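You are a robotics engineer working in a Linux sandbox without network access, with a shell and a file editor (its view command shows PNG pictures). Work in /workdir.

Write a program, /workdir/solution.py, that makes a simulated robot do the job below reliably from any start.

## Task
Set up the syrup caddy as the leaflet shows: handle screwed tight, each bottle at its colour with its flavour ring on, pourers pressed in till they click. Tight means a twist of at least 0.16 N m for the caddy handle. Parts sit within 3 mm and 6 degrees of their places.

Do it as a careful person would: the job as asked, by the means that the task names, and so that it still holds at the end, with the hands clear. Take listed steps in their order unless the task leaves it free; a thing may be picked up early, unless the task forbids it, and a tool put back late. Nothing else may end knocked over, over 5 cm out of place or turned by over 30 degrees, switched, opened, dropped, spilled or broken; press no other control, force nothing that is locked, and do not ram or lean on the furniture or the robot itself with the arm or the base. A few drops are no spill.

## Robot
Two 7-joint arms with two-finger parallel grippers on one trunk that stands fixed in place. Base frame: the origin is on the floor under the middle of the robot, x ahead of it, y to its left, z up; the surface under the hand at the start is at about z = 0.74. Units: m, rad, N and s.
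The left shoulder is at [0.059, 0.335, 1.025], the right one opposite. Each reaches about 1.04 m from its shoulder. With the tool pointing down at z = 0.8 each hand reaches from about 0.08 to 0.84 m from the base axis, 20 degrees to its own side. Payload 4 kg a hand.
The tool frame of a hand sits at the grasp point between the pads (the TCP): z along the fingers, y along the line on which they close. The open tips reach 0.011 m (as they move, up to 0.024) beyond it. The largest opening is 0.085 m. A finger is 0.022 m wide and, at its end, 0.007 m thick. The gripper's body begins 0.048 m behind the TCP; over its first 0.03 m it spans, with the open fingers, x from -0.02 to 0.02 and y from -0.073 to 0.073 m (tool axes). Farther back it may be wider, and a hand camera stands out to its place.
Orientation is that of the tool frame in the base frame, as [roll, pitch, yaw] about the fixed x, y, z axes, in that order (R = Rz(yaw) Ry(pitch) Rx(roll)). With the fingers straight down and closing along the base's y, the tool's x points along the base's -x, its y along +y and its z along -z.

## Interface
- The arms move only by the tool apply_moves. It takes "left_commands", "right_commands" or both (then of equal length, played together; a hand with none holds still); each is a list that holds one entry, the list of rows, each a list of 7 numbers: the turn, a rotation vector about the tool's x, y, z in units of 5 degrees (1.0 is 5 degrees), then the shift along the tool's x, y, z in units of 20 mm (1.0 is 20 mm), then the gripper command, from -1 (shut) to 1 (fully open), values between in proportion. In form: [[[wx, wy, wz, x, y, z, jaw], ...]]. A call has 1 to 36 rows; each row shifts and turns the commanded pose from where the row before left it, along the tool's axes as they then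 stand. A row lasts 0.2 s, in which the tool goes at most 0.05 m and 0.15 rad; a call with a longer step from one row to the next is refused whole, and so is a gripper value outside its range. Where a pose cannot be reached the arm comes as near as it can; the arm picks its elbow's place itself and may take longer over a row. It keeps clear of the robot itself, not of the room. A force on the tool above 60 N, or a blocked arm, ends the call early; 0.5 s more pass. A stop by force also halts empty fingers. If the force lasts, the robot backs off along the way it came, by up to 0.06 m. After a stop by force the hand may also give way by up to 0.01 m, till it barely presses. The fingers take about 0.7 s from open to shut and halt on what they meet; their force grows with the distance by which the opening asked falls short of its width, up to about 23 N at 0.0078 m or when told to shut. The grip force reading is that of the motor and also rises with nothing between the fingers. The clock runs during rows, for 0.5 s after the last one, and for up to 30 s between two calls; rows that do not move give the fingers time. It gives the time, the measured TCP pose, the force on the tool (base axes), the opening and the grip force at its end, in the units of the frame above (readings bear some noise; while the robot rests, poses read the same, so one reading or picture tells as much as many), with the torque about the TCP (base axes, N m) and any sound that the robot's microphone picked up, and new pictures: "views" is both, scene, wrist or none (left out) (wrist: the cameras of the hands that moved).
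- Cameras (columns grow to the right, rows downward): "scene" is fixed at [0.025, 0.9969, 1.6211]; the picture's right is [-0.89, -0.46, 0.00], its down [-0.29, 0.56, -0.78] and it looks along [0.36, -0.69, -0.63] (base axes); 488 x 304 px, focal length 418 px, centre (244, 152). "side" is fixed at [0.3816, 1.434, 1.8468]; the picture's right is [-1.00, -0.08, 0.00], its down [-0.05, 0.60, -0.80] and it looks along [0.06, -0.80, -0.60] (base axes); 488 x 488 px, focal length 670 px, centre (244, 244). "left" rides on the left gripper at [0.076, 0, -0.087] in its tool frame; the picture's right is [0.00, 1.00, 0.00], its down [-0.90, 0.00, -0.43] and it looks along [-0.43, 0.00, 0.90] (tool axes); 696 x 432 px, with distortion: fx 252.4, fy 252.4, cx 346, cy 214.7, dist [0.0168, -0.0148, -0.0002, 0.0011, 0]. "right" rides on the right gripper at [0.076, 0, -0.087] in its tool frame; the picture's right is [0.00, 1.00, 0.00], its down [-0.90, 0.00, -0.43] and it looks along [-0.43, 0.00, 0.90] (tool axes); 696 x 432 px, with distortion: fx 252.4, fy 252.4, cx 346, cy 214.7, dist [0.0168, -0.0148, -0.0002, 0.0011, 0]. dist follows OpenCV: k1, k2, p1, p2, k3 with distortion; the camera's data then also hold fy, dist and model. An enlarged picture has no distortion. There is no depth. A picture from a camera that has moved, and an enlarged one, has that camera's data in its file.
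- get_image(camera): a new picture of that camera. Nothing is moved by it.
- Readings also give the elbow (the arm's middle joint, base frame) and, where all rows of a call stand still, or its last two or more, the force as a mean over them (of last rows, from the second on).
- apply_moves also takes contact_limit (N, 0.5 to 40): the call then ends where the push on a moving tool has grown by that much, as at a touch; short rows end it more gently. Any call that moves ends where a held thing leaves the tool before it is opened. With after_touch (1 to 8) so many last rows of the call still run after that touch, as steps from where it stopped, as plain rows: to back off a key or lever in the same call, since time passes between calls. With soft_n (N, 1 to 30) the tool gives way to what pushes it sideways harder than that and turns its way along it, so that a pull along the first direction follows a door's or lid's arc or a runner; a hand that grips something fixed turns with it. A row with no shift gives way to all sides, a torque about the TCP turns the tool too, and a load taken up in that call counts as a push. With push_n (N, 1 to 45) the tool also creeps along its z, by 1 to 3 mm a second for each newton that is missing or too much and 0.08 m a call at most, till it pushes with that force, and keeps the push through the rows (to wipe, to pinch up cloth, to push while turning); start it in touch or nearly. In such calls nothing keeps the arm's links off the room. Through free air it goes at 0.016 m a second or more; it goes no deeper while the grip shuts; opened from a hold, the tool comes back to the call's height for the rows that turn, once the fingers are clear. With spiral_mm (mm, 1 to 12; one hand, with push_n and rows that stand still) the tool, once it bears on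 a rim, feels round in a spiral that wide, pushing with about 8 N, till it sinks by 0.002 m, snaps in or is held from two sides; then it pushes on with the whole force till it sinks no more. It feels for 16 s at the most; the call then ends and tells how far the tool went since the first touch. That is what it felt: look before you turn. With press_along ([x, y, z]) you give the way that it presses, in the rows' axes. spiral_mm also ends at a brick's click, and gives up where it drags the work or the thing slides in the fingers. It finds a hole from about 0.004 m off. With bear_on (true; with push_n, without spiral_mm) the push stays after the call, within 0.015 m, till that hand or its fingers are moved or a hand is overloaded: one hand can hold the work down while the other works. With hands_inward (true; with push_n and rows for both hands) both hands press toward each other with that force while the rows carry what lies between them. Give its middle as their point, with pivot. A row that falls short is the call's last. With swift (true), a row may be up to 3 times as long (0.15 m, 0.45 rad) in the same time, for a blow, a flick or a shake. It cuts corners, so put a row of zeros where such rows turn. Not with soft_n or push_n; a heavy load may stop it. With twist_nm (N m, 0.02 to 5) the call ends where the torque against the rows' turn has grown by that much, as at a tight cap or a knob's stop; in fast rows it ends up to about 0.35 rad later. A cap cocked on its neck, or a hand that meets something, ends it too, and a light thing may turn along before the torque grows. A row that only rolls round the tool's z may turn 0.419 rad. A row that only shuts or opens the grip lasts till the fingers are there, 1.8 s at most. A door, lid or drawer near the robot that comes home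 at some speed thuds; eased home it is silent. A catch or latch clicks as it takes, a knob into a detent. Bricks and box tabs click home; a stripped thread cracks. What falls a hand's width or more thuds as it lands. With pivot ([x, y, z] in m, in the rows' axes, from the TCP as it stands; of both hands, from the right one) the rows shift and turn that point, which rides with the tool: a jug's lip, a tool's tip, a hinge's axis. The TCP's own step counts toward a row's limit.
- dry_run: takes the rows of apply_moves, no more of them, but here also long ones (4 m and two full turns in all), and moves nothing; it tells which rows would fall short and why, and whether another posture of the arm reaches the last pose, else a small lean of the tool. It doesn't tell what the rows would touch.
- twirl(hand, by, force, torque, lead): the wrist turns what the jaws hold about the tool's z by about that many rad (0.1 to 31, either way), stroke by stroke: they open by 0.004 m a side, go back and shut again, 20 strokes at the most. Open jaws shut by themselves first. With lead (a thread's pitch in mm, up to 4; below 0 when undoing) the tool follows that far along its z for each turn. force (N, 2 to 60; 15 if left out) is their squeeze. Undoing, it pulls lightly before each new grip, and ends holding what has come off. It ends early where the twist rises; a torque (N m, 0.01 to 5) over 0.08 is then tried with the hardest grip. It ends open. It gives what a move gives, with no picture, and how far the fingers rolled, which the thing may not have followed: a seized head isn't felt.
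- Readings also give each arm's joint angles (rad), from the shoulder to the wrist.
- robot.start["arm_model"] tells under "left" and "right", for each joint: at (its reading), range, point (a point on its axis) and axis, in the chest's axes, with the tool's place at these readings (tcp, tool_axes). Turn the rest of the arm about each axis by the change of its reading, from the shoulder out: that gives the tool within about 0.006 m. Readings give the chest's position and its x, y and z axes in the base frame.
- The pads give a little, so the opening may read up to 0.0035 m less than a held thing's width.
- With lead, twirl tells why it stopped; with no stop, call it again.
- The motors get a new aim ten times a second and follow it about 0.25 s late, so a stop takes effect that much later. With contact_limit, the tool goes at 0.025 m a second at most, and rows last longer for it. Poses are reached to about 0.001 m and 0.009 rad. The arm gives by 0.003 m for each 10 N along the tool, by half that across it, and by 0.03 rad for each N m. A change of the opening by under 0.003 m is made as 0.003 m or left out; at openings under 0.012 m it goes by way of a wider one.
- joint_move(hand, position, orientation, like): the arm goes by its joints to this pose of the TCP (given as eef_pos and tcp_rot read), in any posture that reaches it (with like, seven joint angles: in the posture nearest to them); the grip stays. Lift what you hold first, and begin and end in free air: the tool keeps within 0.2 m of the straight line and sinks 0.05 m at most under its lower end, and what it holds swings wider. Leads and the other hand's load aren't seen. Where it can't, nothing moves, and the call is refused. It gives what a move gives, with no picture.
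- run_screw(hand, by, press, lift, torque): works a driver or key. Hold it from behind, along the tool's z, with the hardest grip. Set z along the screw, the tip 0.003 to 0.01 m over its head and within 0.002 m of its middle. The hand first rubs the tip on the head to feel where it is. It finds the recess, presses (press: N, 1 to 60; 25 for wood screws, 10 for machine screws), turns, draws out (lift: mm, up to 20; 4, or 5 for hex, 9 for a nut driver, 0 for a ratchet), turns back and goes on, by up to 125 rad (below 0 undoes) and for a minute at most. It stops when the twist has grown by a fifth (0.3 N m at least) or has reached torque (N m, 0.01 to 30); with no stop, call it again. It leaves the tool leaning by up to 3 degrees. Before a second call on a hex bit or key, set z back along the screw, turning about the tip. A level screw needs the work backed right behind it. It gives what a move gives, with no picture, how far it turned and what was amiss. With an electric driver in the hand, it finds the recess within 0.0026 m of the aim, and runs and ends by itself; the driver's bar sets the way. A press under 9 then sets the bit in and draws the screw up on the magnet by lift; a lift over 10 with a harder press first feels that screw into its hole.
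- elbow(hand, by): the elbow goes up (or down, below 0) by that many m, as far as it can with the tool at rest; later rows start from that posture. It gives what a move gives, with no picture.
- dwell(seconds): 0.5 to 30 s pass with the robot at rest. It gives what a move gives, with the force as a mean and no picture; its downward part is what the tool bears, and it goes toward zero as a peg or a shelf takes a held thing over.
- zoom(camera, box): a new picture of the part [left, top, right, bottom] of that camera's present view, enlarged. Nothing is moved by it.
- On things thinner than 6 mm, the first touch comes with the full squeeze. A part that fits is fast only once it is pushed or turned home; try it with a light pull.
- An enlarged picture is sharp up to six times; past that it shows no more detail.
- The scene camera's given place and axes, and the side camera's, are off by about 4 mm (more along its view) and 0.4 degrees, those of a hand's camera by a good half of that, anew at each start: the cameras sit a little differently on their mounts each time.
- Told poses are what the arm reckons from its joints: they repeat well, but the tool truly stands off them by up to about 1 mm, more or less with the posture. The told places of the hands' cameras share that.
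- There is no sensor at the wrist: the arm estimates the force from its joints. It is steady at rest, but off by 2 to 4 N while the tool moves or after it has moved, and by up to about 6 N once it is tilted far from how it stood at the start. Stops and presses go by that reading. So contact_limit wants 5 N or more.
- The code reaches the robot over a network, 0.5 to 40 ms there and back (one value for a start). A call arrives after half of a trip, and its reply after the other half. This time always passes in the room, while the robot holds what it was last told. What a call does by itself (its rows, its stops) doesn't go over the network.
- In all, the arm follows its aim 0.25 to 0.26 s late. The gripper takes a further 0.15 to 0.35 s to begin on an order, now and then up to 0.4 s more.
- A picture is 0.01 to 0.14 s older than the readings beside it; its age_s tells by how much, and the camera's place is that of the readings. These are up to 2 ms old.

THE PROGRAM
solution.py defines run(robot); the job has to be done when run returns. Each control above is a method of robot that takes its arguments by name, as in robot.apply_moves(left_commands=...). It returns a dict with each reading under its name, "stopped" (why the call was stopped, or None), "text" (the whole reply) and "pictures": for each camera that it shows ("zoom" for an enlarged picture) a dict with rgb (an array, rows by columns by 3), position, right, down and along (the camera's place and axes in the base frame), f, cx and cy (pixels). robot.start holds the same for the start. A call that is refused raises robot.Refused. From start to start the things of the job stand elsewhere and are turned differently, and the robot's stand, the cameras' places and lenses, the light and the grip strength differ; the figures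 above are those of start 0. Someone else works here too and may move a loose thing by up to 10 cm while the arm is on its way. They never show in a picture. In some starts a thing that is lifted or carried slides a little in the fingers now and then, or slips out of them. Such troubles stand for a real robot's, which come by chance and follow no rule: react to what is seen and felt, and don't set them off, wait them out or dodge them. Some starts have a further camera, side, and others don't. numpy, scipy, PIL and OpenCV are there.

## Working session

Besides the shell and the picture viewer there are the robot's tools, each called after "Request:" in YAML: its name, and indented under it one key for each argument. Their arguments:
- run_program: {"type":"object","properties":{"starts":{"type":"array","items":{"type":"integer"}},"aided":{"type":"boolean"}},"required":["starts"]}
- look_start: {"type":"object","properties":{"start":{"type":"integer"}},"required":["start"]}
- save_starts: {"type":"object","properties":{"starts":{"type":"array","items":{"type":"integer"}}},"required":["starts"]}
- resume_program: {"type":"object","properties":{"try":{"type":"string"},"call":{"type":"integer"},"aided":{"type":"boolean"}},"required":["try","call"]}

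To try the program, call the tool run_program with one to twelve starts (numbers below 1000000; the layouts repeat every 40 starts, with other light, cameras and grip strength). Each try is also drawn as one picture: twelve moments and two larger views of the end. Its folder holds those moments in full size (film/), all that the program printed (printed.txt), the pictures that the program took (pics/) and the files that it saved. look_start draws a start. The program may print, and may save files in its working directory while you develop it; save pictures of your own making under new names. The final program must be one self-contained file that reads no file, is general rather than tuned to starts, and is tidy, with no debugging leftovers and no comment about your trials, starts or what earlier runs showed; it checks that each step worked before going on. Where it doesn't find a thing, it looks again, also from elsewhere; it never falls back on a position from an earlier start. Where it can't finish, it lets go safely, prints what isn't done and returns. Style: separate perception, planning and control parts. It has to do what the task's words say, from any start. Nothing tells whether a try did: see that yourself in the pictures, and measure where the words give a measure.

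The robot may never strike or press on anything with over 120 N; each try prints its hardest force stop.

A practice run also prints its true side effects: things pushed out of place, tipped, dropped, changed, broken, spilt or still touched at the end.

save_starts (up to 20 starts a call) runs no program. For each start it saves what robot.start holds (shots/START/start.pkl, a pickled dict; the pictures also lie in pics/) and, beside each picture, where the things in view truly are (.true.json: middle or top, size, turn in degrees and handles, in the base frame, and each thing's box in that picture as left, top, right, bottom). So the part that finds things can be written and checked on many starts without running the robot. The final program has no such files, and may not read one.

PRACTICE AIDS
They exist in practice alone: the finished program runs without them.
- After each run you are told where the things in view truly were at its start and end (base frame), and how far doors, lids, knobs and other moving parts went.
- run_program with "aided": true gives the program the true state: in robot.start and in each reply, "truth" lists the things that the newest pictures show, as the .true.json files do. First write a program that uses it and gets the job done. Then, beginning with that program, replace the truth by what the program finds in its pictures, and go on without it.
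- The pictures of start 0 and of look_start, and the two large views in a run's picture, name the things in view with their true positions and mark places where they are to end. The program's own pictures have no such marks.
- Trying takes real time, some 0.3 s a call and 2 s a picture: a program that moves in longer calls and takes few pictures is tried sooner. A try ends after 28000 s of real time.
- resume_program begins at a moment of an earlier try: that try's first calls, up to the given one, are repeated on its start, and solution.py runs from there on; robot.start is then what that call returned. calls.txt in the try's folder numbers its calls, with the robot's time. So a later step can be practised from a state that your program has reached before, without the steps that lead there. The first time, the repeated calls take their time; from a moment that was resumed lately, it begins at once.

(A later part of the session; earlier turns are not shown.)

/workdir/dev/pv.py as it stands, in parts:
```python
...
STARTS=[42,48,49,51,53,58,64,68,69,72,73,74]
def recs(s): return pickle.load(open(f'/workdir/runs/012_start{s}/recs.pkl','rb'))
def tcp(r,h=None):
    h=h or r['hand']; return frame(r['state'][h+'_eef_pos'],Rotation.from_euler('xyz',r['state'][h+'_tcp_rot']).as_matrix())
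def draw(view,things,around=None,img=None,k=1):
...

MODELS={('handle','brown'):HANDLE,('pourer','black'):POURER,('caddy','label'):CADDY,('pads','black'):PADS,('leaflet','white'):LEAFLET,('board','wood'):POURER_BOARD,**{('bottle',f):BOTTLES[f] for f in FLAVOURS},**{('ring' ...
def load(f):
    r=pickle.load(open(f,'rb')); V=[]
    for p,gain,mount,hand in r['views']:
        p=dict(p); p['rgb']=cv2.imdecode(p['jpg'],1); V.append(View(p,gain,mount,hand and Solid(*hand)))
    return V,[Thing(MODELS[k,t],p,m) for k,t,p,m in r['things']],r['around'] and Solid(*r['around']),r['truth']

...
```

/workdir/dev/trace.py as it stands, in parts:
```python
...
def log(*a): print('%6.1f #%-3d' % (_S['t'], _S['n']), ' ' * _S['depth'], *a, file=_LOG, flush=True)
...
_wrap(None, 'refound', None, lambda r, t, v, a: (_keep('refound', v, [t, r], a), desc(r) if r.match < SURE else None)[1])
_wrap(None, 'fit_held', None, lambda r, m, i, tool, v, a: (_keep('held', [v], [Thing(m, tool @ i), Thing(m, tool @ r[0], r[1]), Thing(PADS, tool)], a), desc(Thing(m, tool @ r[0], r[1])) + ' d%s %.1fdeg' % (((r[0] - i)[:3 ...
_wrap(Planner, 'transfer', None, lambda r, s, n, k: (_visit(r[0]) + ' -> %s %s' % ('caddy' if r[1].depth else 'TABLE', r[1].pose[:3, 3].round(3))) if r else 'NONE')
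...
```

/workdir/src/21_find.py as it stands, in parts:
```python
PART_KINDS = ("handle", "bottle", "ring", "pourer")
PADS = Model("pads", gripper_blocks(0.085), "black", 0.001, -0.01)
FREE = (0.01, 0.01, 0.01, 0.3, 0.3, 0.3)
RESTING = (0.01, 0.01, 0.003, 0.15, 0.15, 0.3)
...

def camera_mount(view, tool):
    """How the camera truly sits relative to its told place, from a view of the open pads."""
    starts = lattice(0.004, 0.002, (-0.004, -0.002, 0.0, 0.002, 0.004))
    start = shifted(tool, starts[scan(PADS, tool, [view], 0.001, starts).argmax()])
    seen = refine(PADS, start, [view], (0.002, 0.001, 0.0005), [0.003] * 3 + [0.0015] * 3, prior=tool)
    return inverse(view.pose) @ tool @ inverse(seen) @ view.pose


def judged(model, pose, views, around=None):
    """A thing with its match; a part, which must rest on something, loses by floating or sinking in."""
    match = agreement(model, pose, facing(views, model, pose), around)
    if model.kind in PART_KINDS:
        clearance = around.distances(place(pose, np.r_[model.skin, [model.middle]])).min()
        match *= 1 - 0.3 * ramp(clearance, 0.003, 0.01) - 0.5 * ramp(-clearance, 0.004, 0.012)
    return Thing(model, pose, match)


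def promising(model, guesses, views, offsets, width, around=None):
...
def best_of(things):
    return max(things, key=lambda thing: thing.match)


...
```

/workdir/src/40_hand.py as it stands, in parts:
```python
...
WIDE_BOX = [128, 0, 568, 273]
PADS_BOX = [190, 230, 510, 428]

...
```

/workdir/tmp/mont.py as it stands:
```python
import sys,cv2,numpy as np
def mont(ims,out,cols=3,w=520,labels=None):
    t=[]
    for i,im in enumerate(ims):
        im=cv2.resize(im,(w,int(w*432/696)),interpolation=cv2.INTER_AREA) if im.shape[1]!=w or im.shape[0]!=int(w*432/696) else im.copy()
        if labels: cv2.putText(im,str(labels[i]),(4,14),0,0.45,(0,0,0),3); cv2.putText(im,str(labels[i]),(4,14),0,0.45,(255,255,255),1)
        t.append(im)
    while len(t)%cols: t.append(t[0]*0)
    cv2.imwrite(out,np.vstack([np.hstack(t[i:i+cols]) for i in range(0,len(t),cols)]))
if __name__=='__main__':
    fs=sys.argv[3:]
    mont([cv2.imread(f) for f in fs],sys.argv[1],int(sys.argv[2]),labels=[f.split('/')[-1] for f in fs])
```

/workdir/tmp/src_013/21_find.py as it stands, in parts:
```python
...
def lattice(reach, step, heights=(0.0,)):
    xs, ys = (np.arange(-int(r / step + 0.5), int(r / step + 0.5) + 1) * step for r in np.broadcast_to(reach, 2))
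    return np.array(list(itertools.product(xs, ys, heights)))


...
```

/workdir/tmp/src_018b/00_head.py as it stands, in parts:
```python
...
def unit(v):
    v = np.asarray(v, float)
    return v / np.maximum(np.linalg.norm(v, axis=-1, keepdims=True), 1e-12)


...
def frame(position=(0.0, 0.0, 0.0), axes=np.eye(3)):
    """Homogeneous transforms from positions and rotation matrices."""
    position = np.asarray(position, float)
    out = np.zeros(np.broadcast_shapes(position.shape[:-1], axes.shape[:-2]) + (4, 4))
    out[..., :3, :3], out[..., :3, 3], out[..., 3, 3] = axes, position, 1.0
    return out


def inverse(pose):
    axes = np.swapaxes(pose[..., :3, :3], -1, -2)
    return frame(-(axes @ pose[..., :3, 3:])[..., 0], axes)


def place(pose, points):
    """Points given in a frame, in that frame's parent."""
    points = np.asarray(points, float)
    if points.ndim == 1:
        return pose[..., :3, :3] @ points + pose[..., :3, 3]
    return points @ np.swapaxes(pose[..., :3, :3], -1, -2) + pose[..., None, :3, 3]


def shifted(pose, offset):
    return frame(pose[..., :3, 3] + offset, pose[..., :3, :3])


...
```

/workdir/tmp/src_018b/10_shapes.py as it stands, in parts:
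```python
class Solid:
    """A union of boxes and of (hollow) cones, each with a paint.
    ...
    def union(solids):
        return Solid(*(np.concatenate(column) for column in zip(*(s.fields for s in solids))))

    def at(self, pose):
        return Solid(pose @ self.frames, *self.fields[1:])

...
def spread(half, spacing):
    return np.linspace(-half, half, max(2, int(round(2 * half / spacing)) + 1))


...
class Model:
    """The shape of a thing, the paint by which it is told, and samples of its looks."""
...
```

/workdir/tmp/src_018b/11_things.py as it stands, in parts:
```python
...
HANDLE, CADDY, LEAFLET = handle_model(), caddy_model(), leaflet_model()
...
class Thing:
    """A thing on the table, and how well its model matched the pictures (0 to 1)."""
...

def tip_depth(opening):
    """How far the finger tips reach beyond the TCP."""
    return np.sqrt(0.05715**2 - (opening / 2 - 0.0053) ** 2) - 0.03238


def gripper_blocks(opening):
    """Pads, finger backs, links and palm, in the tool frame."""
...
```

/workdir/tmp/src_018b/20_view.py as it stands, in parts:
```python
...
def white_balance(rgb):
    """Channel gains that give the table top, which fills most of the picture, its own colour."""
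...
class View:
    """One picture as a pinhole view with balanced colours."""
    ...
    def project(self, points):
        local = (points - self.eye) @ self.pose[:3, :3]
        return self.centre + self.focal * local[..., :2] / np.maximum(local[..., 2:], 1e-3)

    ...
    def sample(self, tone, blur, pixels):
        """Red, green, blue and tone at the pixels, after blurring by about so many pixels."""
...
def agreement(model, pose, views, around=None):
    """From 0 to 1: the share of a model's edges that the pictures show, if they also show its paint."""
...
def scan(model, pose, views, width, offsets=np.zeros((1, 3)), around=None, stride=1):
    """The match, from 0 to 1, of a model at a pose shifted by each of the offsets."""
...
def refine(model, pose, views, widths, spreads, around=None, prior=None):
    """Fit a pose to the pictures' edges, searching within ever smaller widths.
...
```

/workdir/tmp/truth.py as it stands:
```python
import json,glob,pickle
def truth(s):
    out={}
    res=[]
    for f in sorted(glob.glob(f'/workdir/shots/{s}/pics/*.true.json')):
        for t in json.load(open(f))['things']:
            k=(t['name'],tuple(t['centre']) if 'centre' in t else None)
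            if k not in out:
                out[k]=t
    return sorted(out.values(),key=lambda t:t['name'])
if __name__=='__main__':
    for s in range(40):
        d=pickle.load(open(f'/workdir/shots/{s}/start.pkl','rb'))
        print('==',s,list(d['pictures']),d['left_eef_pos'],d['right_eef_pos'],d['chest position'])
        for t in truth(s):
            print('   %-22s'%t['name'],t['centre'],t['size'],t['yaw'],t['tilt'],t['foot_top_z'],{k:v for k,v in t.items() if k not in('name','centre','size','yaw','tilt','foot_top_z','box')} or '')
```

```bash
cd /workdir; cat > tmp/t16.py <<'EOF'
exec(open('/workdir/dev/pv.py').read())
import json
def pic(f):
    p=json.load(open(f+'.json')); p['rgb']=cv2.imread(f+'.png')[...,::-1].copy(); return p
def calib(run,k):
    side=('left','right')[k]; p=pic(f'/workdir/runs/{run}/pics/00{2+2*k}_zoom'); gain=white_balance(pic(f'/workdir/runs/{run}/pics/000_{side}')['rgb'])
    cam=frame(p['position'],np.array([p[k] for k in('right','down','along')]).T)
    r=np.array([[0,1,0],[-0.9033,0,-0.4289],[-0.4289,0,0.9033]]).T
    tool=cam@inverse(frame((0.0757,0,-0.0865),r))
    return p,gain,tool
if __name__=='__main__':
    ims=[];lab=[]
    for run,k in [a.split(':') for a in sys.argv[1:]]:
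        p,gain,tool=calib(run,int(k)); H=Solid.union(gripper_blocks(0.0851)).at(tool)
        v=View(p,gain,np.eye(4),H); m=camera_mount(v,tool); v2=View(p,gain,m,H)
        print(run,k,(m[:3,3]*1e3).round(1),agreement(PADS,tool,[v2]).round(2))
        ims.append(draw(v2,[(PADS,tool)])); lab.append(run+':'+k)
    mont(ims,'/workdir/tmp/m.png',2,696,labels=lab)
EOF
export OMP_NUM_THREADS=1; python3 tmp/t16.py 019_start0:1 019_start0:0 019_start8:1 019_start37:0
```

```text
019_start0 1 [-2.3 -0.3  0. ] 0.12
019_start0 0 [ 0.7  0.7 -1.2] 0.75
019_start8 1 [2.  1.3 2.2] 0.23
019_start37 0 [-2.6 -0.8  2.8] 0.6
```

View /workdir/tmp/m.png

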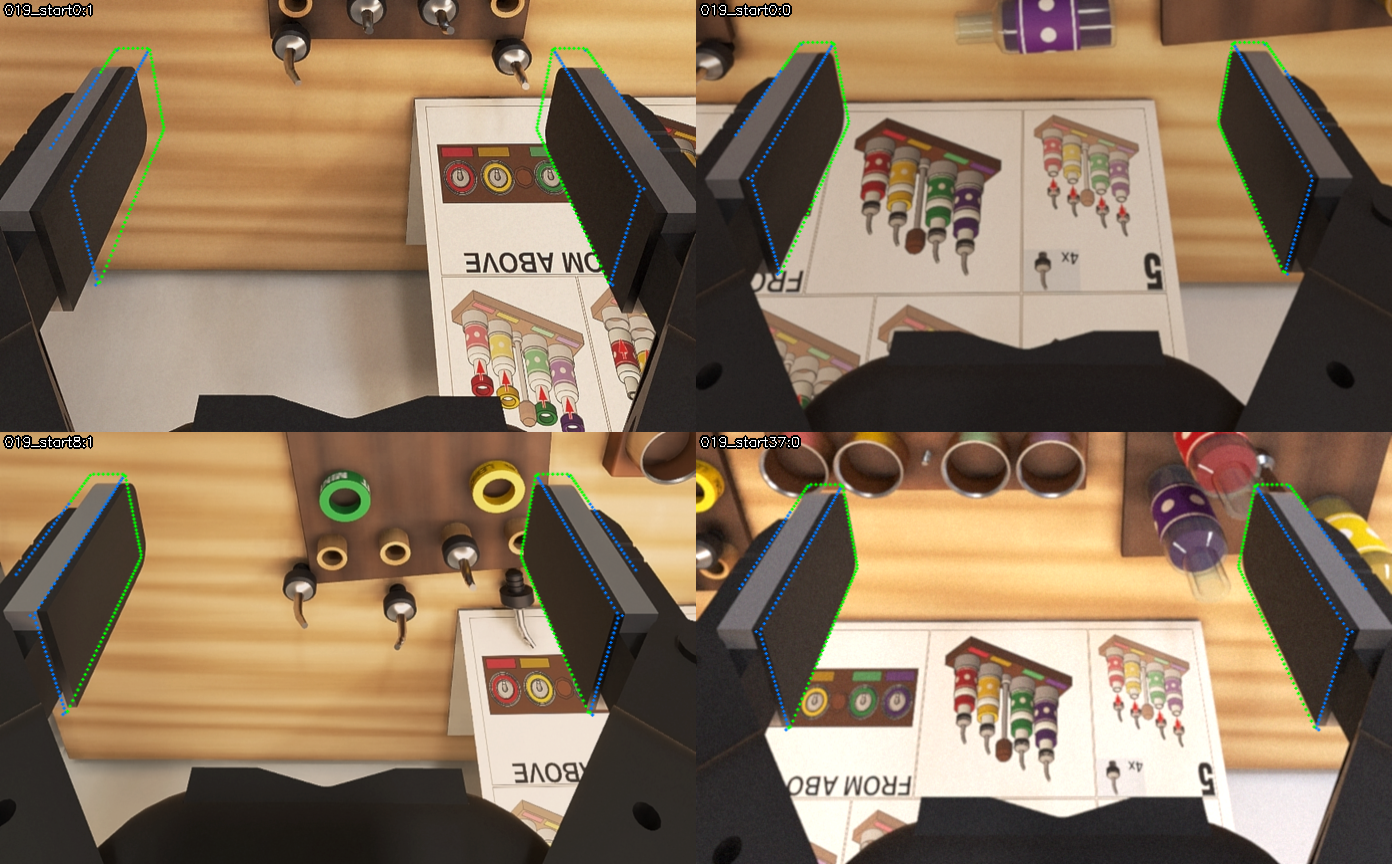

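```bash
cd /workdir; ls shots | tr '\n' ' '; python3 - <<'EOF'
def sub(path, old, new, count=1):
    s = open(path).read()
    assert old in s, (path, old)
    open(path, 'w').write(s.replace(old, new, count))
sub('/workdir/src/21_find.py', '''    starts = lattice(0.004, 0.002, (-0.004, -0.002, 0.0, 0.002, 0.004))
    start = shifted(tool, starts[scan(PADS, tool, [view], 0.001, starts).argmax()])
    seen = refine(PADS, start, [view], (0.002, 0.001, 0.0005), [0.003] * 3 + [0.0015] * 3, prior=tool)
    return inverse(view.pose) @ tool @ inverse(seen) @ view.pose
''', '''    offsets = lattice(0.009, 0.0015, spread(0.012, 0.002)) @ view.pose[:3, :3].T
    matches, fits = scan(PADS, tool, [view], 0.001, offsets, stride=2), []
    for _ in range(8):
        offset = offsets[matches.argmax()]
        matches[np.linalg.norm(offsets - offset, axis=1) < 0.003] = 0
        pose = refine(PADS, shifted(tool, offset), [view], (0.0015, 0.001, 0.0005), [0.005] * 3 + [0.0015] * 3, prior=tool)
        fits.append(Thing(PADS, pose, agreement(PADS, pose, [view])))
    return inverse(view.pose) @ tool @ inverse(best_of(fits).pose) @ view.pose
''')
EOF
cat > tmp/t16.py <<'EOF'
exec(open('/workdir/dev/pv.py').read())
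import json,os
def pic(f):
    p=json.load(open(f+'.json')); p['rgb']=cv2.imread(f+'.png')[...,::-1].copy(); return p
def cases():
    for run in sorted(glob.glob('/workdir/runs/01[89]_*')):
        s=int(run.split('start')[1]); f=f'/workdir/shots/{s}/start.pkl'
        if not os.path.exists(f): continue
        st=pickle.load(open(f,'rb'))
        for k,side in enumerate(('left','right')):
            tool=frame(st[side+'_eef_pos'],Rotation.from_euler('xyz',st[side+'_tcp_rot']).as_matrix())
            c0=View(st['pictures'][side],np.ones(3)).pose; p=pic(f'{run}/pics/00{2+2*k}_zoom')
            yield run[14:]+side[0],p,white_balance(st['pictures'][side]['rgb']),View(p,np.ones(3)).pose@inverse(c0)@tool
    for s in STARTS:
        R=recs(s)
        for r in R:
            if r['name']=='fingers': yield f'{s}{r["hand"][0]}',r,np.median([white_balance(q['rgb']) for q in R if q['hand']==r['hand'] and q['name']=='start'],0),tcp(r)
if __name__=='__main__':
    out=[]
    for name,p,gain,tool in cases():
        H=Solid.union(gripper_blocks(0.0851)).at(tool); t=time.time()
        v=View(p,gain,np.eye(4),H); m=camera_mount(v,tool); v2=View(p,gain,m,H); a=agreement(PADS,tool,[v2])
        print(name,(m[:3,3]*1e3).round(1),a.round(2),'%.1fs'%(time.time()-t)); out.append((a,name,draw(v2,[(PADS,tool)])))
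    out.sort(key=lambda o:o[0]); mont([o[2] for o in out[:6]],'/workdir/tmp/m.png',2,696,labels=[o[1] for o in out[:6]])
EOF
export OMP_NUM_THREADS=1; python3 tmp/t16.py | paste - - 
```

```text
0 1 10 11 12 13 14 15 16 17 18 19 2 20 21 22 23 24 25 26 27 28 29 3 30 31 32 33 34 35 36 37 38 39 4 5 6 7 8 9 018_start1l [-0.4 -0.5  5.3] 0.76 0.2s	018_start1r [-0.9 -0.3 -1.8] 0.36 0.2s
018_start25l [-1.6  1.1 -0.2] 0.67 0.2s	018_start25r [-1.5 -1.5  0.5] 0.82 0.2s
018_start26l [ 2.  -0.6  5.1] 0.34 0.2s	018_start26r [-1.9  2.4  6.9] 0.43 0.2s
019_start0l [ 0.3  0.9 -0.3] 0.77 0.2s	019_start0r [ 0.2 -1.8  6.7] 0.81 0.2s
019_start1l [-0.4 -0.4  5.2] 0.77 0.2s	019_start1r [-0.9 -0.3 -1.8] 0.37 0.2s
019_start11l [-0.1 -1.   1.8] 0.77 0.3s	019_start11r [ 0.2 -1.4  3.4] 0.78 0.2s
019_start2l [ 1.6 -1.9  4.6] 0.29 0.2s	019_start2r [-1.7 -1.4  7.3] 0.38 0.2s
019_start28l [ 1.8 -1.  -2.2] 0.72 0.2s	019_start28r [-2.2 -2.4  2.4] 0.82 0.2s
019_start37l [-2.  -1.2  2.9] 0.6 0.2s	019_start37r [ 0.2 -1.1  2. ] 0.43 0.2s
019_start8l [ 0.2 -1.4  6.8] 0.36 0.2s	019_start8r [ 2.5 -0.5  2.2] 0.43 0.2s
019_start9l [ 0.  -0.1 -1.1] 0.62 0.2s	019_start9r [ 0.4 -0.9  0.8] 0.47 0.2s
42l [ 0.3 -0.7  3.1] 0.83 0.3s	42r [-1.4 -1.3 -0.8] 0.72 0.2s
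48l [ 3.2 -0.5  6.3] 0.49 0.2s	48r [-2.2 -0.   7.8] 0.63 0.2s
49l [-0.   0.4  9.5] 0.44 0.2s	49r [-3.5 -1.8 -5.6] 0.22 0.2s
51l [-0.8  0.5 -0.9] 0.74 0.2s	51r [-1.9 -0.3  0.9] 0.74 0.2s
53l [-1.7 -1.7 -2.7] 0.78 0.2s	53r [ 1.8 -1.3  2.5] 0.45 0.2s
58l [-1.7 -0.8  0. ] 0.85 0.2s	58r [-0.1 -3.6  3.4] 0.77 0.2s
64l [0.5 1.9 1.2] 0.67 0.2s	64r [-2.  -0.3  0.2] 0.62 0.2s
68l [-2.1 -1.   9.6] 0.39 0.2s	68r [ 0.1 -3.8  1.2] 0.35 0.2s
69l [-0.3  1.2  0.7] 0.46 0.2s	69r [ 1.7  0.7 -2. ] 0.76 0.2s
72l [ 0.3 -0.4  5.6] 0.78 0.2s	72r [-4.5 -1.1  6.2] 0.46 0.2s
73l [ 2.8 -2.9 -0.1] 0.74 0.2s	73r [ 1.1 -0.9  1.2] 0.75 0.2s
74l [-0.4  0.2 -0.6] 0.82 0.2s	74r [-1.   1.4 -2.5] 0.82 0.2s
```

View /workdir/tmp/m.png

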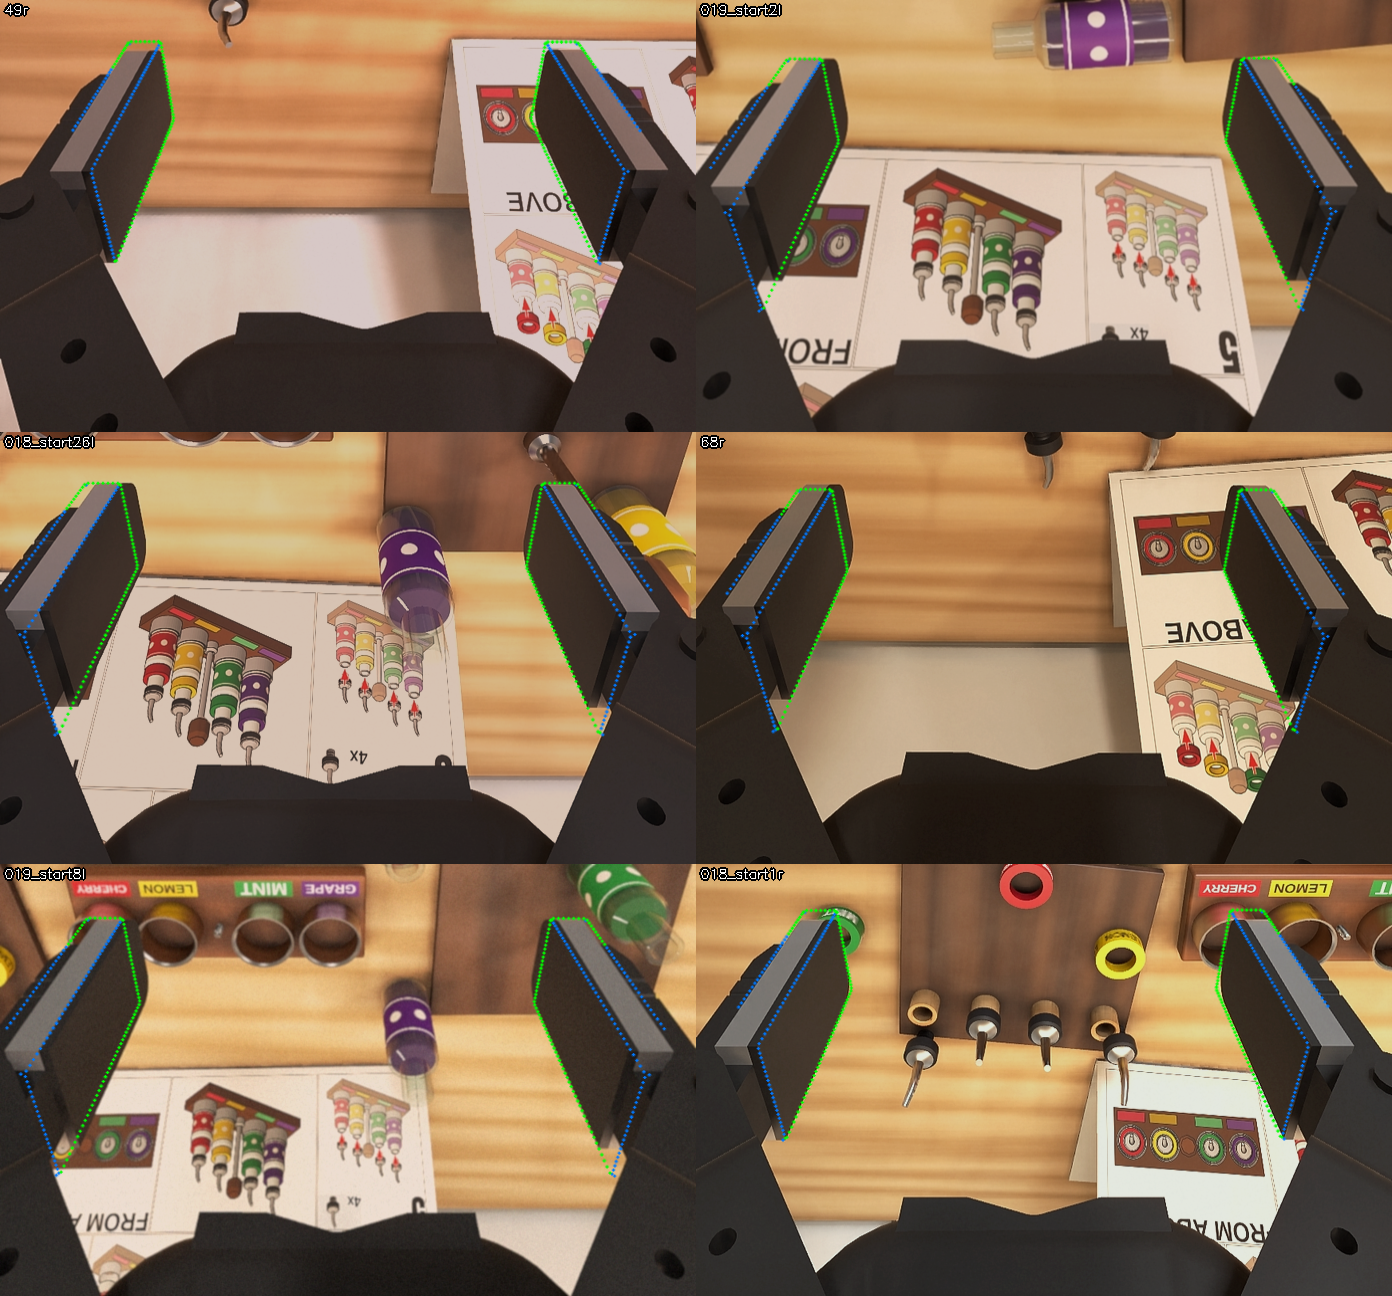

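```bash
cd /workdir; cat > tmp/t17.py <<'EOF'
exec(open('/workdir/tmp/t16.py').read().split("if __name__")[0])
C=list(cases()); pickle.dump(C,open('/workdir/tmp/pads.pkl','wb'))
D={c[0]:c for c in C}; ims=[]
for n in ('019_start2l','018_start1r','68r'):
    im=D[n][1]['rgb'][20:330,0:185,::-1]; im=(255*(im/255)**0.6).astype(np.uint8); ims.append(cv2.resize(im,None,fx=2.7,fy=2.7,interpolation=cv2.INTER_CUBIC))
cv2.imwrite('/workdir/tmp/m.png',np.hstack(ims))
EOF
python3 tmp/t17.py
```

```text
(no output)
```

View /workdir/tmp/m.png

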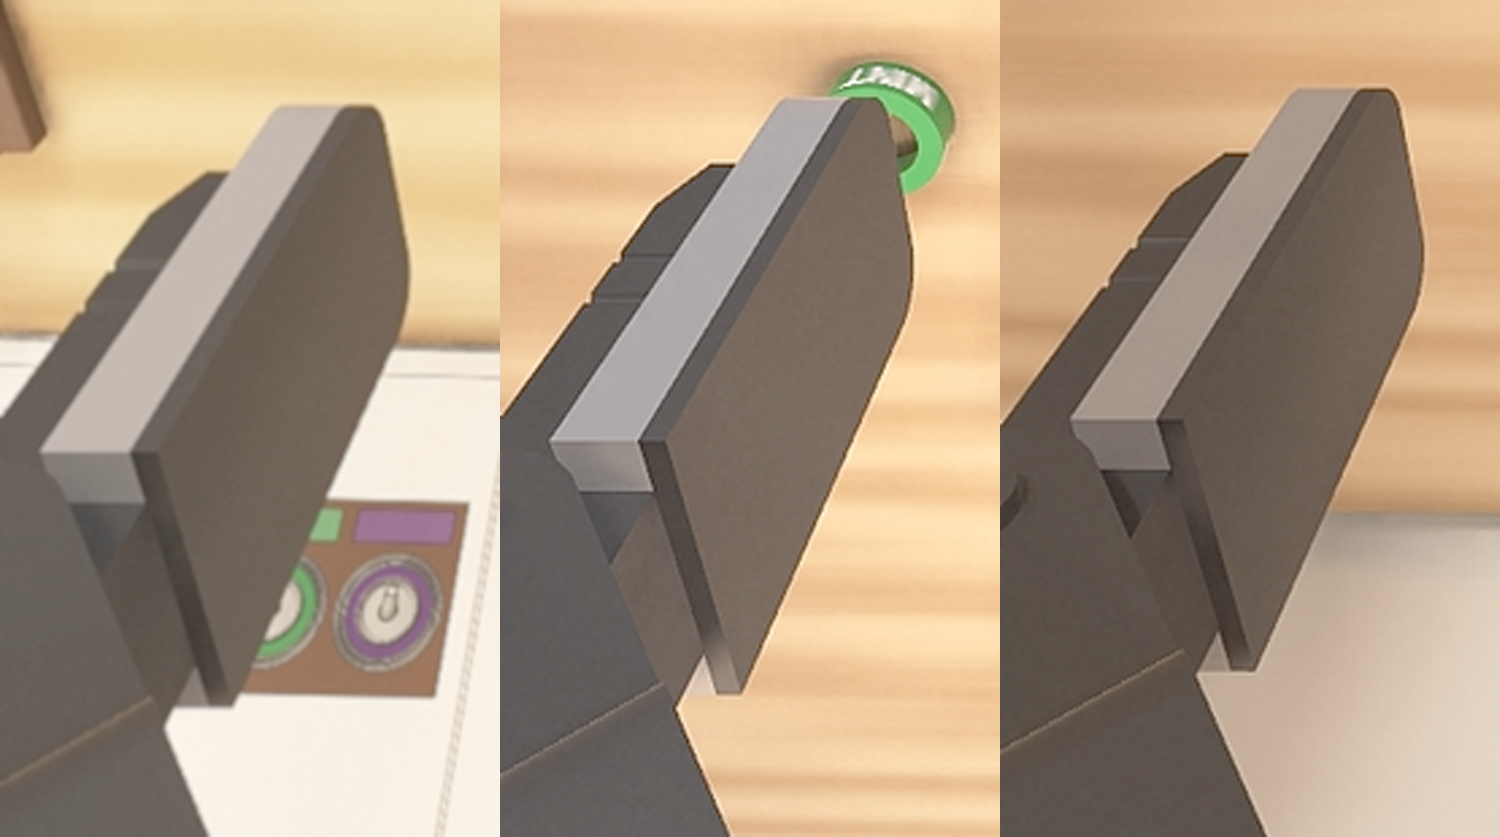

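```bash
cd /workdir; cat > tmp/t18.py <<'EOF'
exec(open('/workdir/dev/pv.py').read())
C=pickle.load(open('/workdir/tmp/pads.pkl','rb'))
def edges(t1=0.0015,t2=0.0066,L=0.0375,w=0.011,h=0.0425,tip=0.011):
    z0=tip-L
    E=[((w,h+t1,z0+0.001),(w,h+t1,tip-0.004),-Y),((w,h+t2,z0+0.001),(w,h+t2,tip-0.012),Y),
       ((-w,h,z0+0.001),(-w,h,tip-0.005),X),((-w+0.005,h,tip),(w-0.005,h,tip),-Z),((w,h+t1,z0),(w,h+t2,z0),-Z)]
    return E
def samples(E,n=12):
    P=np.concatenate([np.linspace(a,b,n) for a,b,_ in E]); W=np.repeat([unit(np.subtract(b,a)) for a,b,_ in E],n,0); D=np.repeat([d for *_,d in E],n,0)
    m=np.array([1,-1,1]); return np.r_[P,P*m],np.r_[W,W*m],np.r_[D,D*m]
def fit(view,tool,E,start=None):
    P,W,D=samples(E); P=place(tool,P); px=view.project(P)
    way=unit(view.project(P+1e-4*W@tool[:3,:3].T)-px); n=np.c_[way[:,1],-way[:,0]]
    n*=np.sign(((view.project(P+1e-4*D@tool[:3,:3].T)-px)*n).sum(1))[:,None]
    best=np.zeros(3) if start is None else start
    for reach,step,width in ((0.012,0.001,4),(0.0016,0.0004,2),(0.0005,0.0001,1))[0 if start is None else 1:]:
        off=best+lattice(reach,step,spread(reach,step)); p=view.project(P+off[:,None])
        a,b=(np.log(view.sample('black',width/2,p+k*width*n)[...,:3].mean(-1)+0.05) for k in(-1,1))
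        s=np.tanh((a-b)/0.8); best=off[s.mean(1).argmax()]
    return best,s[s.mean(1).argmax()],P
V=[(n,View(p,g),t) for n,p,g,t in C if n[:4]!='018_' or '2' in n]
if __name__=='__main__':
    par=dict(t1=0.0015,t2=0.0066,L=0.0375,w=0.011)
    t=time.time(); R=[fit(v,t_,edges(**par)) for n,v,t_ in V]; print(time.time()-t)
    S=[r[0] for r in R]
    for it in range(3):
        for k in par:
            vals=par[k]+np.array([-4,-2,-1,0,1,2,4])*1e-4*(2 if k=='L' else 1)
            sc=[np.mean([fit(v,t_,edges(**{**par,k:x}),s)[1].mean() for (n,v,t_),s in list(zip(V,S))[it::3]]) for x in vals]
            par[k]=vals[np.argmax(sc)]; print(k,par[k].round(5),np.round(sc,3))
        S=[fit(v,t_,edges(**par),s)[0] for (n,v,t_),s in zip(V,S)]
    R=[fit(v,t_,edges(**par)) for n,v,t_ in V]; out=[]
    O=np.array([-r[0]@v.pose[:3,:3] for r,(n,v,t_) in zip(R,V)])*1e3; print('mean',O.mean(0),'sd',O.std(0))
    for r,o,(n,v,t_) in zip(R,O,V):
        img=draw(v,[])
        for q in v.project(r[2]+r[0]): cv2.circle(img,tuple((q*8).round().astype(int).tolist()),10,(0,255,0),-1,cv2.LINE_AA,3)
        out.append((r[1].mean(),n,img)); print(n,o.round(1),r[1].mean().round(2),end=' | ')
    print(np.mean([r[1].reshape(2,-1,12).mean((0,2)) for r in R],0))
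    out.sort(key=lambda o:o[0]); mont([o[2] for o in out[:4]],'/workdir/tmp/m.png',2,696,labels=[o[1] for o in out[:4]])
EOF
export OMP_NUM_THREADS=1; python3 tmp/t18.py
```

```text
8.099303245544434
t1 0.0014 [0.55  0.611 0.622 0.618 0.601 0.571 0.498]
t2 0.0065 [0.581 0.626 0.63  0.622 0.601 0.568 0.495]
L 0.0373 [0.589 0.628 0.632 0.63  0.618 0.598 0.554]
w 0.0109 [0.543 0.62  0.634 0.632 0.615 0.582 0.502]
t1 0.0014 [0.531 0.594 0.618 0.628 0.624 0.607 0.539]
t2 0.0065 [0.522 0.595 0.617 0.628 0.626 0.613 0.55 ]
L 0.0373 [0.561 0.61  0.624 0.628 0.622 0.609 0.564]
w 0.0109 [0.506 0.582 0.613 0.628 0.627 0.611 0.539]
t1 0.0014 [0.511 0.583 0.608 0.62  0.617 0.6   0.529]
t2 0.0065 [0.512 0.583 0.607 0.62  0.62  0.607 0.545]
L 0.0373 [0.559 0.601 0.615 0.62  0.619 0.607 0.564]
w 0.0109 [0.495 0.574 0.605 0.62  0.619 0.601 0.525]
mean [-0.4084  0.0576  0.7315] sd [1.6217 1.3221 2.5997]
018_start25l [-1.8  1.4  0.1] 0.66 | 018_start25r [-1.7 -1.1  0.9] 0.68 | 018_start26l [1.5 0.5 0. ] 0.66 | 018_start26r [-0.9  3.8  3. ] 0.61 | 019_start0l [ 0.3  0.7 -0.9] 0.54 | 019_start0r [ 0.2 -1.8  7.1] 0.63 | 019_start1l [-0.6  0.8  3.7] 0.58 | 019_start1r [-1.2 -0.1 -0.9] 0.63 | 019_start11l [-0.3  0.4  0.3] 0.48 | 019_start11r [ 0.1 -0.8  1.9] 0.64 | 019_start2l [ 1.1 -0.6 -0.7] 0.62 | 019_start2r [-1.9  0.4  4.9] 0.61 | 019_start28l [ 2.  -0.9 -1.6] 0.61 | 019_start28r [-2.4 -2.2  3.2] 0.71 | 019_start37l [-2.3 -0.8  3.1] 0.55 | 019_start37r [ 0.2  0.6 -1.3] 0.59 | 019_start8l [-0.4 -0.3  1.8] 0.51 | 019_start8r [2.7 0.6 1.2] 0.56 | 019_start9l [ 0.  -0.2 -1.1] 0.6 | 019_start9r [ 0.4 -0.1 -0.8] 0.74 | 42l [0.5 0.3 2.3] 0.65 | 42r [-1.7 -1.2  0.2] 0.61 | 48l [2.7 1.2 0.4] 0.51 | 48r [-2.4  1.6  5.3] 0.61 | 49l [-0.6  1.6  4.4] 0.66 | 49r [-3.7 -1.5 -4.8] 0.65 | 51l [-1.1  0.4  0.2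] 0.66 | 51r [-2.1 -0.1  1.7] 0.74 | 53l [-1.7 -1.7 -2.5] 0.75 | 53r [ 1.2 -0.1 -2.8] 0.68 | 58l [-1.8  0.5 -1.4] 0.59 | 58r [-0.2 -3.7  3.7] 0.57 | 64l [0.8 1.9 2.2] 0.66 | 64r [-2.3  1.4 -2.3] 0.71 | 68l [-1.6  0.2  4.4] 0.64 | 68r [-0.  -1.5 -3.7] 0.65 | 69l [-0.3  1.1  0.8] 0.64 | 69r [ 1.9  0.9 -1.2] 0.63 | 72l [0.5 0.6 4.7] 0.64 | 72r [-4.   0.1  0.8] 0.68 | 73l [ 3.1 -2.4  0.2] 0.62 | 73r [ 1.3  0.7 -1. ] 0.65 | 74l [-0.5  0.8 -0.7] 0.58 | 74r [-0.9  1.3 -2.8] 0.59 | [0.685  0.6582 0.7627 0.6661 0.3643]
```

View /workdir/tmp/m.png

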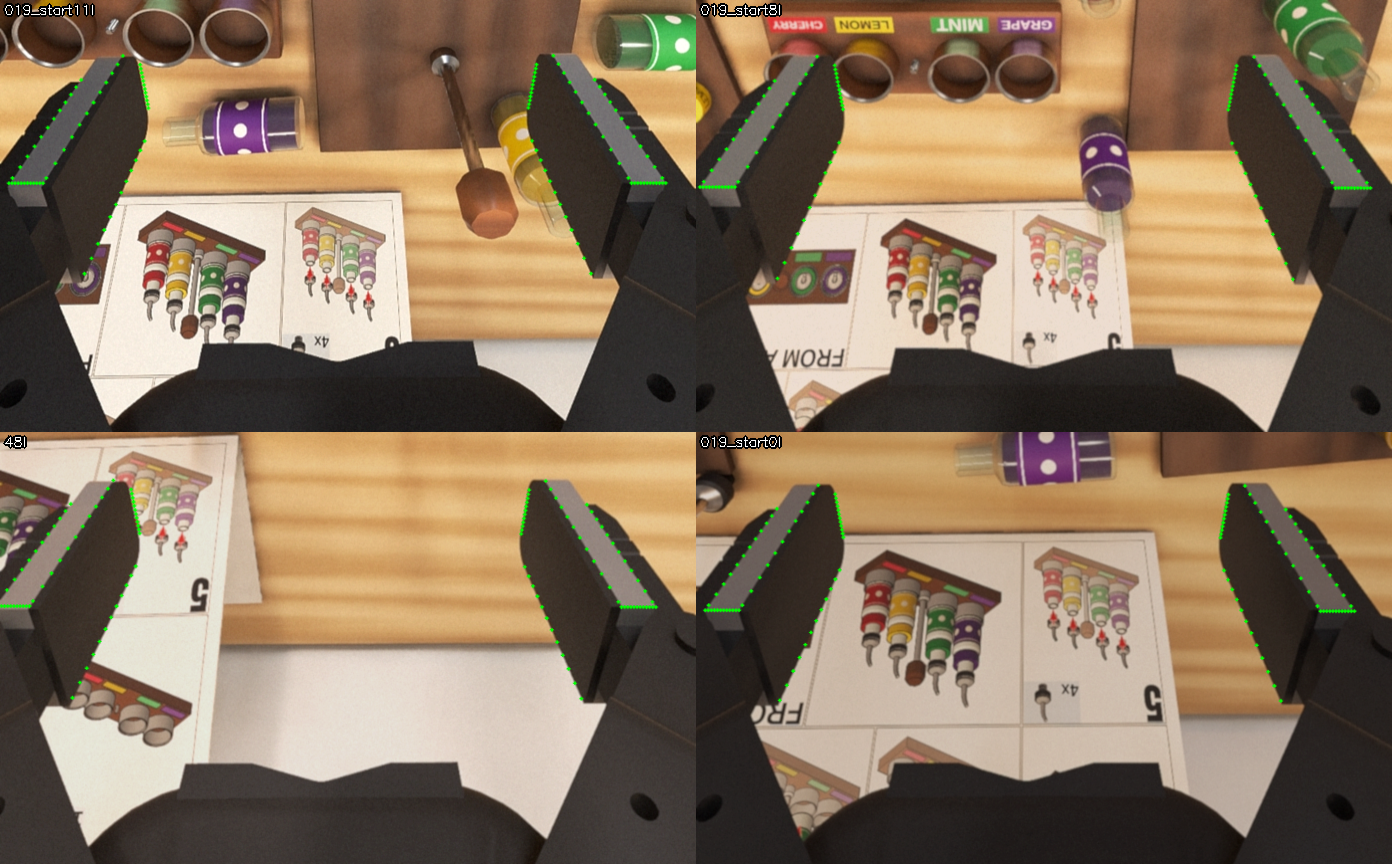

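```bash
cd /workdir; python3 - <<'EOF'
import re
f='/workdir/src/21_find.py'; s=open(f).read()
a=s.index('def camera_mount'); b=s.index('def judged')
s=s[:a]+'''def camera_mount(view, tool):
    """How the camera truly sits relative to its told place, from a view of the open pads."""
    edges = np.r_[PAD_EDGES, np.multiply(PAD_EDGES, (1, -1, 1))] @ tool[:3, :3].T
    starts, ends, dark_sides = (edges[:, i, None] for i in range(3))
    points = tool[:3, 3] + starts + np.linspace(0, 1, 12)[:, None] * (ends - starts)
    along, darker = (unit(view.project(points + 1e-4 * unit(way)) - view.project(points)).reshape(-1, 2)
                     for way in (ends - starts, dark_sides))
    normals, best = unit(darker - along * (darker * along).sum(1, keepdims=True)), np.zeros(3)
    for reach, step, width in ((0.012, 0.001, 4), (0.0016, 0.0004, 2), (0.0005, 0.0001, 1)):
        offsets = best + lattice(reach, step, spread(reach, step))
        pixels = view.project(points.reshape(-1, 3) + offsets[:, None])
        light, dark = (view.sample("black", width / 2, pixels + k * width * normals)[..., :3].mean(-1) for k in (-1, 1))
        best = offsets[np.tanh(1.25 * np.log((light + 0.05) / (dark + 0.05))).mean(1).argmax()]
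    return frame(-best @ view.pose[:3, :3])


'''+s[b:]
s=s.replace('''PADS = Model("pads", gripper_blocks(0.085), "black", 0.001, -0.01)\n''','')
open(f,'w').write(s)
f='/workdir/src/11_things.py'; s=open(f).read()
s=s.replace('''def tip_depth(opening):''','''# Edges of one pad of the open hand in the tool frame: start, end, and the way to the darker side.
PAD_EDGES = [((0.011, 0.0439, -0.0253), (0.011, 0.0439, 0.007), -Y),
             ((0.011, 0.049, -0.0253), (0.011, 0.049, -0.001), Y),
             ((0.011, 0.0439, -0.0263), (0.011, 0.049, -0.0263), -Z),
             ((-0.011, 0.0425, -0.0253), (-0.011, 0.0425, 0.006), X),
             ((-0.006, 0.0425, 0.011), (0.006, 0.0425, 0.011), -Z)]


def tip_depth(opening):''')
open(f,'w').write(s)
f='/workdir/src/40_hand.py'; s=open(f).read()
s=s.replace('PADS_BOX = [190, 230, 510, 428]','PADS_BOX = [176, 218, 516, 429]'); open(f,'w').write(s)
f='/workdir/dev/trace.py'; s=open(f).read()
s=s.replace('Thing(PADS, tool)','Thing(CADDY, tool)'); open(f,'w').write(s)
f='/workdir/dev/pv.py'; s=open(f).read()
s=s.replace("('pads','black'):PADS","('pads','black'):CADDY"); open(f,'w').write(s)
EOF
cat > tmp/t19.py <<'EOF'
exec(open('/workdir/dev/pv.py').read())
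M={}
for n,p,g,t in pickle.load(open('/workdir/tmp/pads.pkl','rb')):
    M[n]=camera_mount(View(p,g),t)
    if n[:3]=='019': print(n,(M[n][:3,3]*1e3).round(1),end=' | ')
pickle.dump(M,open('/workdir/tmp/mounts.pkl','wb'))
EOF
export OMP_NUM_THREADS=1; python3 tmp/t19.py; echo; for s in 0 2 8 28 37 1 9 11; do echo "== $s"; grep -h "_shows_seated\|heard\|_finish_pourer\|=== pourer\|TROUBLE\|pourer.*followed\|followed pourer\|_close_look pourer" runs/019_start$s/log.txt | grep -A3 "heard" | grep -v "^--" | sed 's/pourer\/bla//; s/\[ *[-0-9. ]*\] t/t/; s/. apply.*heard/heard/' | cut -c1-110 | grep "followed\|shows"; done
```

```text
019_start0l [ 0.3  0.7 -0.9] | 019_start0r [ 0.2 -1.9  7.1] | 019_start1l [-0.6  0.7  3.7] | 019_start1r [-1.2 -0.2 -1. ] | 019_start11l [-0.3  0.3  0.4] | 019_start11r [ 0.1 -0.9  2. ] | 019_start2l [ 1.1 -0.7 -0.9] | 019_start2r [-1.9  0.4  4.8] | 019_start28l [ 2.  -1.  -1.5] | 019_start28r [-2.4 -2.3  3.1] | 019_start37l [-2.3 -0.9  3.1] | 019_start37r [ 0.2  0.5 -1.3] | 019_start8l [-0.4 -0.5  1.9] | 019_start8r [2.7 0.5 1.1] | 019_start9l [ 0.  -0.3 -1.2] | 019_start9r [ 0.4 -0.1 -0.9] | 
== 0
1057.4 #444   = followed  m0.83 t0 h-1 ERR[0.9 1.5 1.3] t0 y150 d[ 1.4 -0.4 -0.2] 
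1057.4 #444   = _shows_seated True 
1119.8 #479   = followed  m0.64 t0 h-1 ERR[ 1.7 -4.3  2.1] t0 y-3 d[-0.3 -2.4  0. ] 
1119.8 #479   = _shows_seated False 
1355.7 #590   = followed  m0.85 t0 h3 ERR[0.  0.2 2.3] t0 y8 d[-1.  -0.6 -0.1] 
1355.7 #590   = _shows_seated True 
1548.4 #684   = followed  m0.83 t0 h4 ERR[ 3.2 -2.8  3.9] t0 y-1 d[-0.1 -1.3  0. ] 
1548.4 #684   = _shows_seated False 
== 2
 969.7 #410   = followed  m0.89 t0 h-6 ERR[-2.3  0.7  1.5] t0 y-1 d[-1.5  1.  -0.2] 
 969.7 #410   = _shows_seated False 
1046.8 #441   = followed  m0.89 t0 h2 ERR[-0.2  1.5  1.8] t0 y-2 d[-0.2 -1.1 -0.1] 
1046.8 #441   = _shows_seated True 
== 8
 877.0 #343   = followed  m0.89 t0 h3 ERR[ 1.7 -1.8 -0.1] t0 y28 d[ 0.1  0.8 -0.2] 
 877.0 #343   = _shows_seated False 
1041.4 #409   = followed  m0.87 t0 h1 ERR[ 2.  -2.5 -0.1] t0 y-8 d[-0.1  0.3 -0.2] 
1041.4 #409   = _shows_seated True 
1110.1 #439   = followed  m0.96 t0 h-3 ERR[-1.8 -3.7  0.4] t0 y-2 d[ 0.1 -1.  -0.2] 
1110.1 #439   = _shows_seated False 
1322.5 #518   = followed  m0.81 t0 h-0 ERR[ 1.6 -2.1  0.5] t0 y47 d[-0.6 -0.8 -0.1] 
1322.5 #518   = _shows_seated True 
1337.8 #524   = followed  m0.87 t0 h-2 ERR[ 0.8 -0.7  2.4] t0 y0 d[-2.   2.3  2. ] 
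== 28
 789.8 #340   = followed  m0.92 t0 h-2 ERR[-1.3 -0.1 -0. ] t0 y-4 d[ 0.2 -0.5 -0.2] 
 789.8 #340   = _shows_seated True 
 860.0 #372   = followed  m0.92 t0 h-1 ERR[-1.2  1.9  0.9] t0 y2 d[-0.1  0.3  0.1] 
 860.0 #372   = _shows_seated True 
== 37
1334.5 #587   = followed  m0.91 t0 h-7 ERR[-1.8 -1.4  0.2] t0 y-1 d[ 0.5  1.5 -0.1] 
1334.5 #587   = _shows_seated False 
1415.2 #621   = followed  m0.91 t0 h4 ERR[-3.9 -0.6 -0.3] t0 y5 d[ 1.   0.8 -0.1] 
1415.2 #621   = _shows_seated False 
== 1
 773.8 #329   = followed  m0.94 t0 h1 ERR[-1.2  0.3  1.4] t0 y-1 d[ 0.3 -0.  -0.3] 
 773.8 #329   = _shows_seated True 
 841.4 #358   = followed  m0.91 t0 h-3 ERR[-1.3  2.2  0.9] t0 y-3 d[-0.2  1.3 -0.1] 
 841.4 #358   = _shows_seated False 
 931.4 #396   = followed  m0.92 t0 h-2 ERR[ 0.5 -1.2  0.9] t0 y-2 d[ 1.3  0.8 -0.2] 
 931.4 #396   = _shows_seated True 
1211.9 #503   = followed  m0.92 t0 h-2 ERR[0.5 2.  0.2] t0 y-2 d[ 0.2 -0.4 -0.1] 
1211.9 #503   = _shows_seated True 
1229.2 #509   = followed  m0.82 t0 h-1 ERR[ 0.3  0.8 -2.2] t0 y-3 d[-0.1  0.2 -2.3] 
== 9
 873.0 #359   = followed  m0.89 t0 h-5 ERR[-0.6  0.2 -0.5] t0 y0 d[ 0.7  0.5 -0.2] 
 873.0 #359   = _shows_seated False 
 942.9 #391   = followed  m0.89 t0 h-9 ERR[-0.4  0.7 -0.4] t0 y-7 d[-0.2 -0.3 -0.3] 
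 942.9 #391   = _shows_seated False 
1061.6 #449   = followed  m0.93 t0 h-1 ERR[-0.9 -0.6 -0.5] t0 y2 d[-0.2  1.1 -0.2] 
1061.6 #449   = _shows_seated True 
1123.9 #479   = followed  m0.92 t0 h-1 ERR[-0.  -0.6 -0.8] t0 y1 d[ 0.   0.3 -0.2] 
1123.9 #479   = _shows_seated True 
1130.2 #484   = followed  m0.92 t0 h-0 ERR[-0.3 -0.7 -1.3] t0 y0 d[-0.6  0.6 -0.5] 
== 11
 812.0 #331   = followed  m0.91 t0 h-4 ERR[1.5 0.1 1.9] t0 y0 d[ 0.2  1.  -0.2] 
 812.0 #331   = _shows_seated False 
 892.0 #361   = followed  m0.88 t0 h-4 ERR[2.2 0.5 2.2] t0 y-3 d[-0.1  1.2 -0.2] 
 892.0 #361   = _shows_seated False 
1039.1 #438   = followed  m0.81 t0 h-1 ERR[-1.5  1.5  2. ] t0 y2 d[-1.8 -0.5  0. ] 
1039.1 #438   = _shows_seated True 
```

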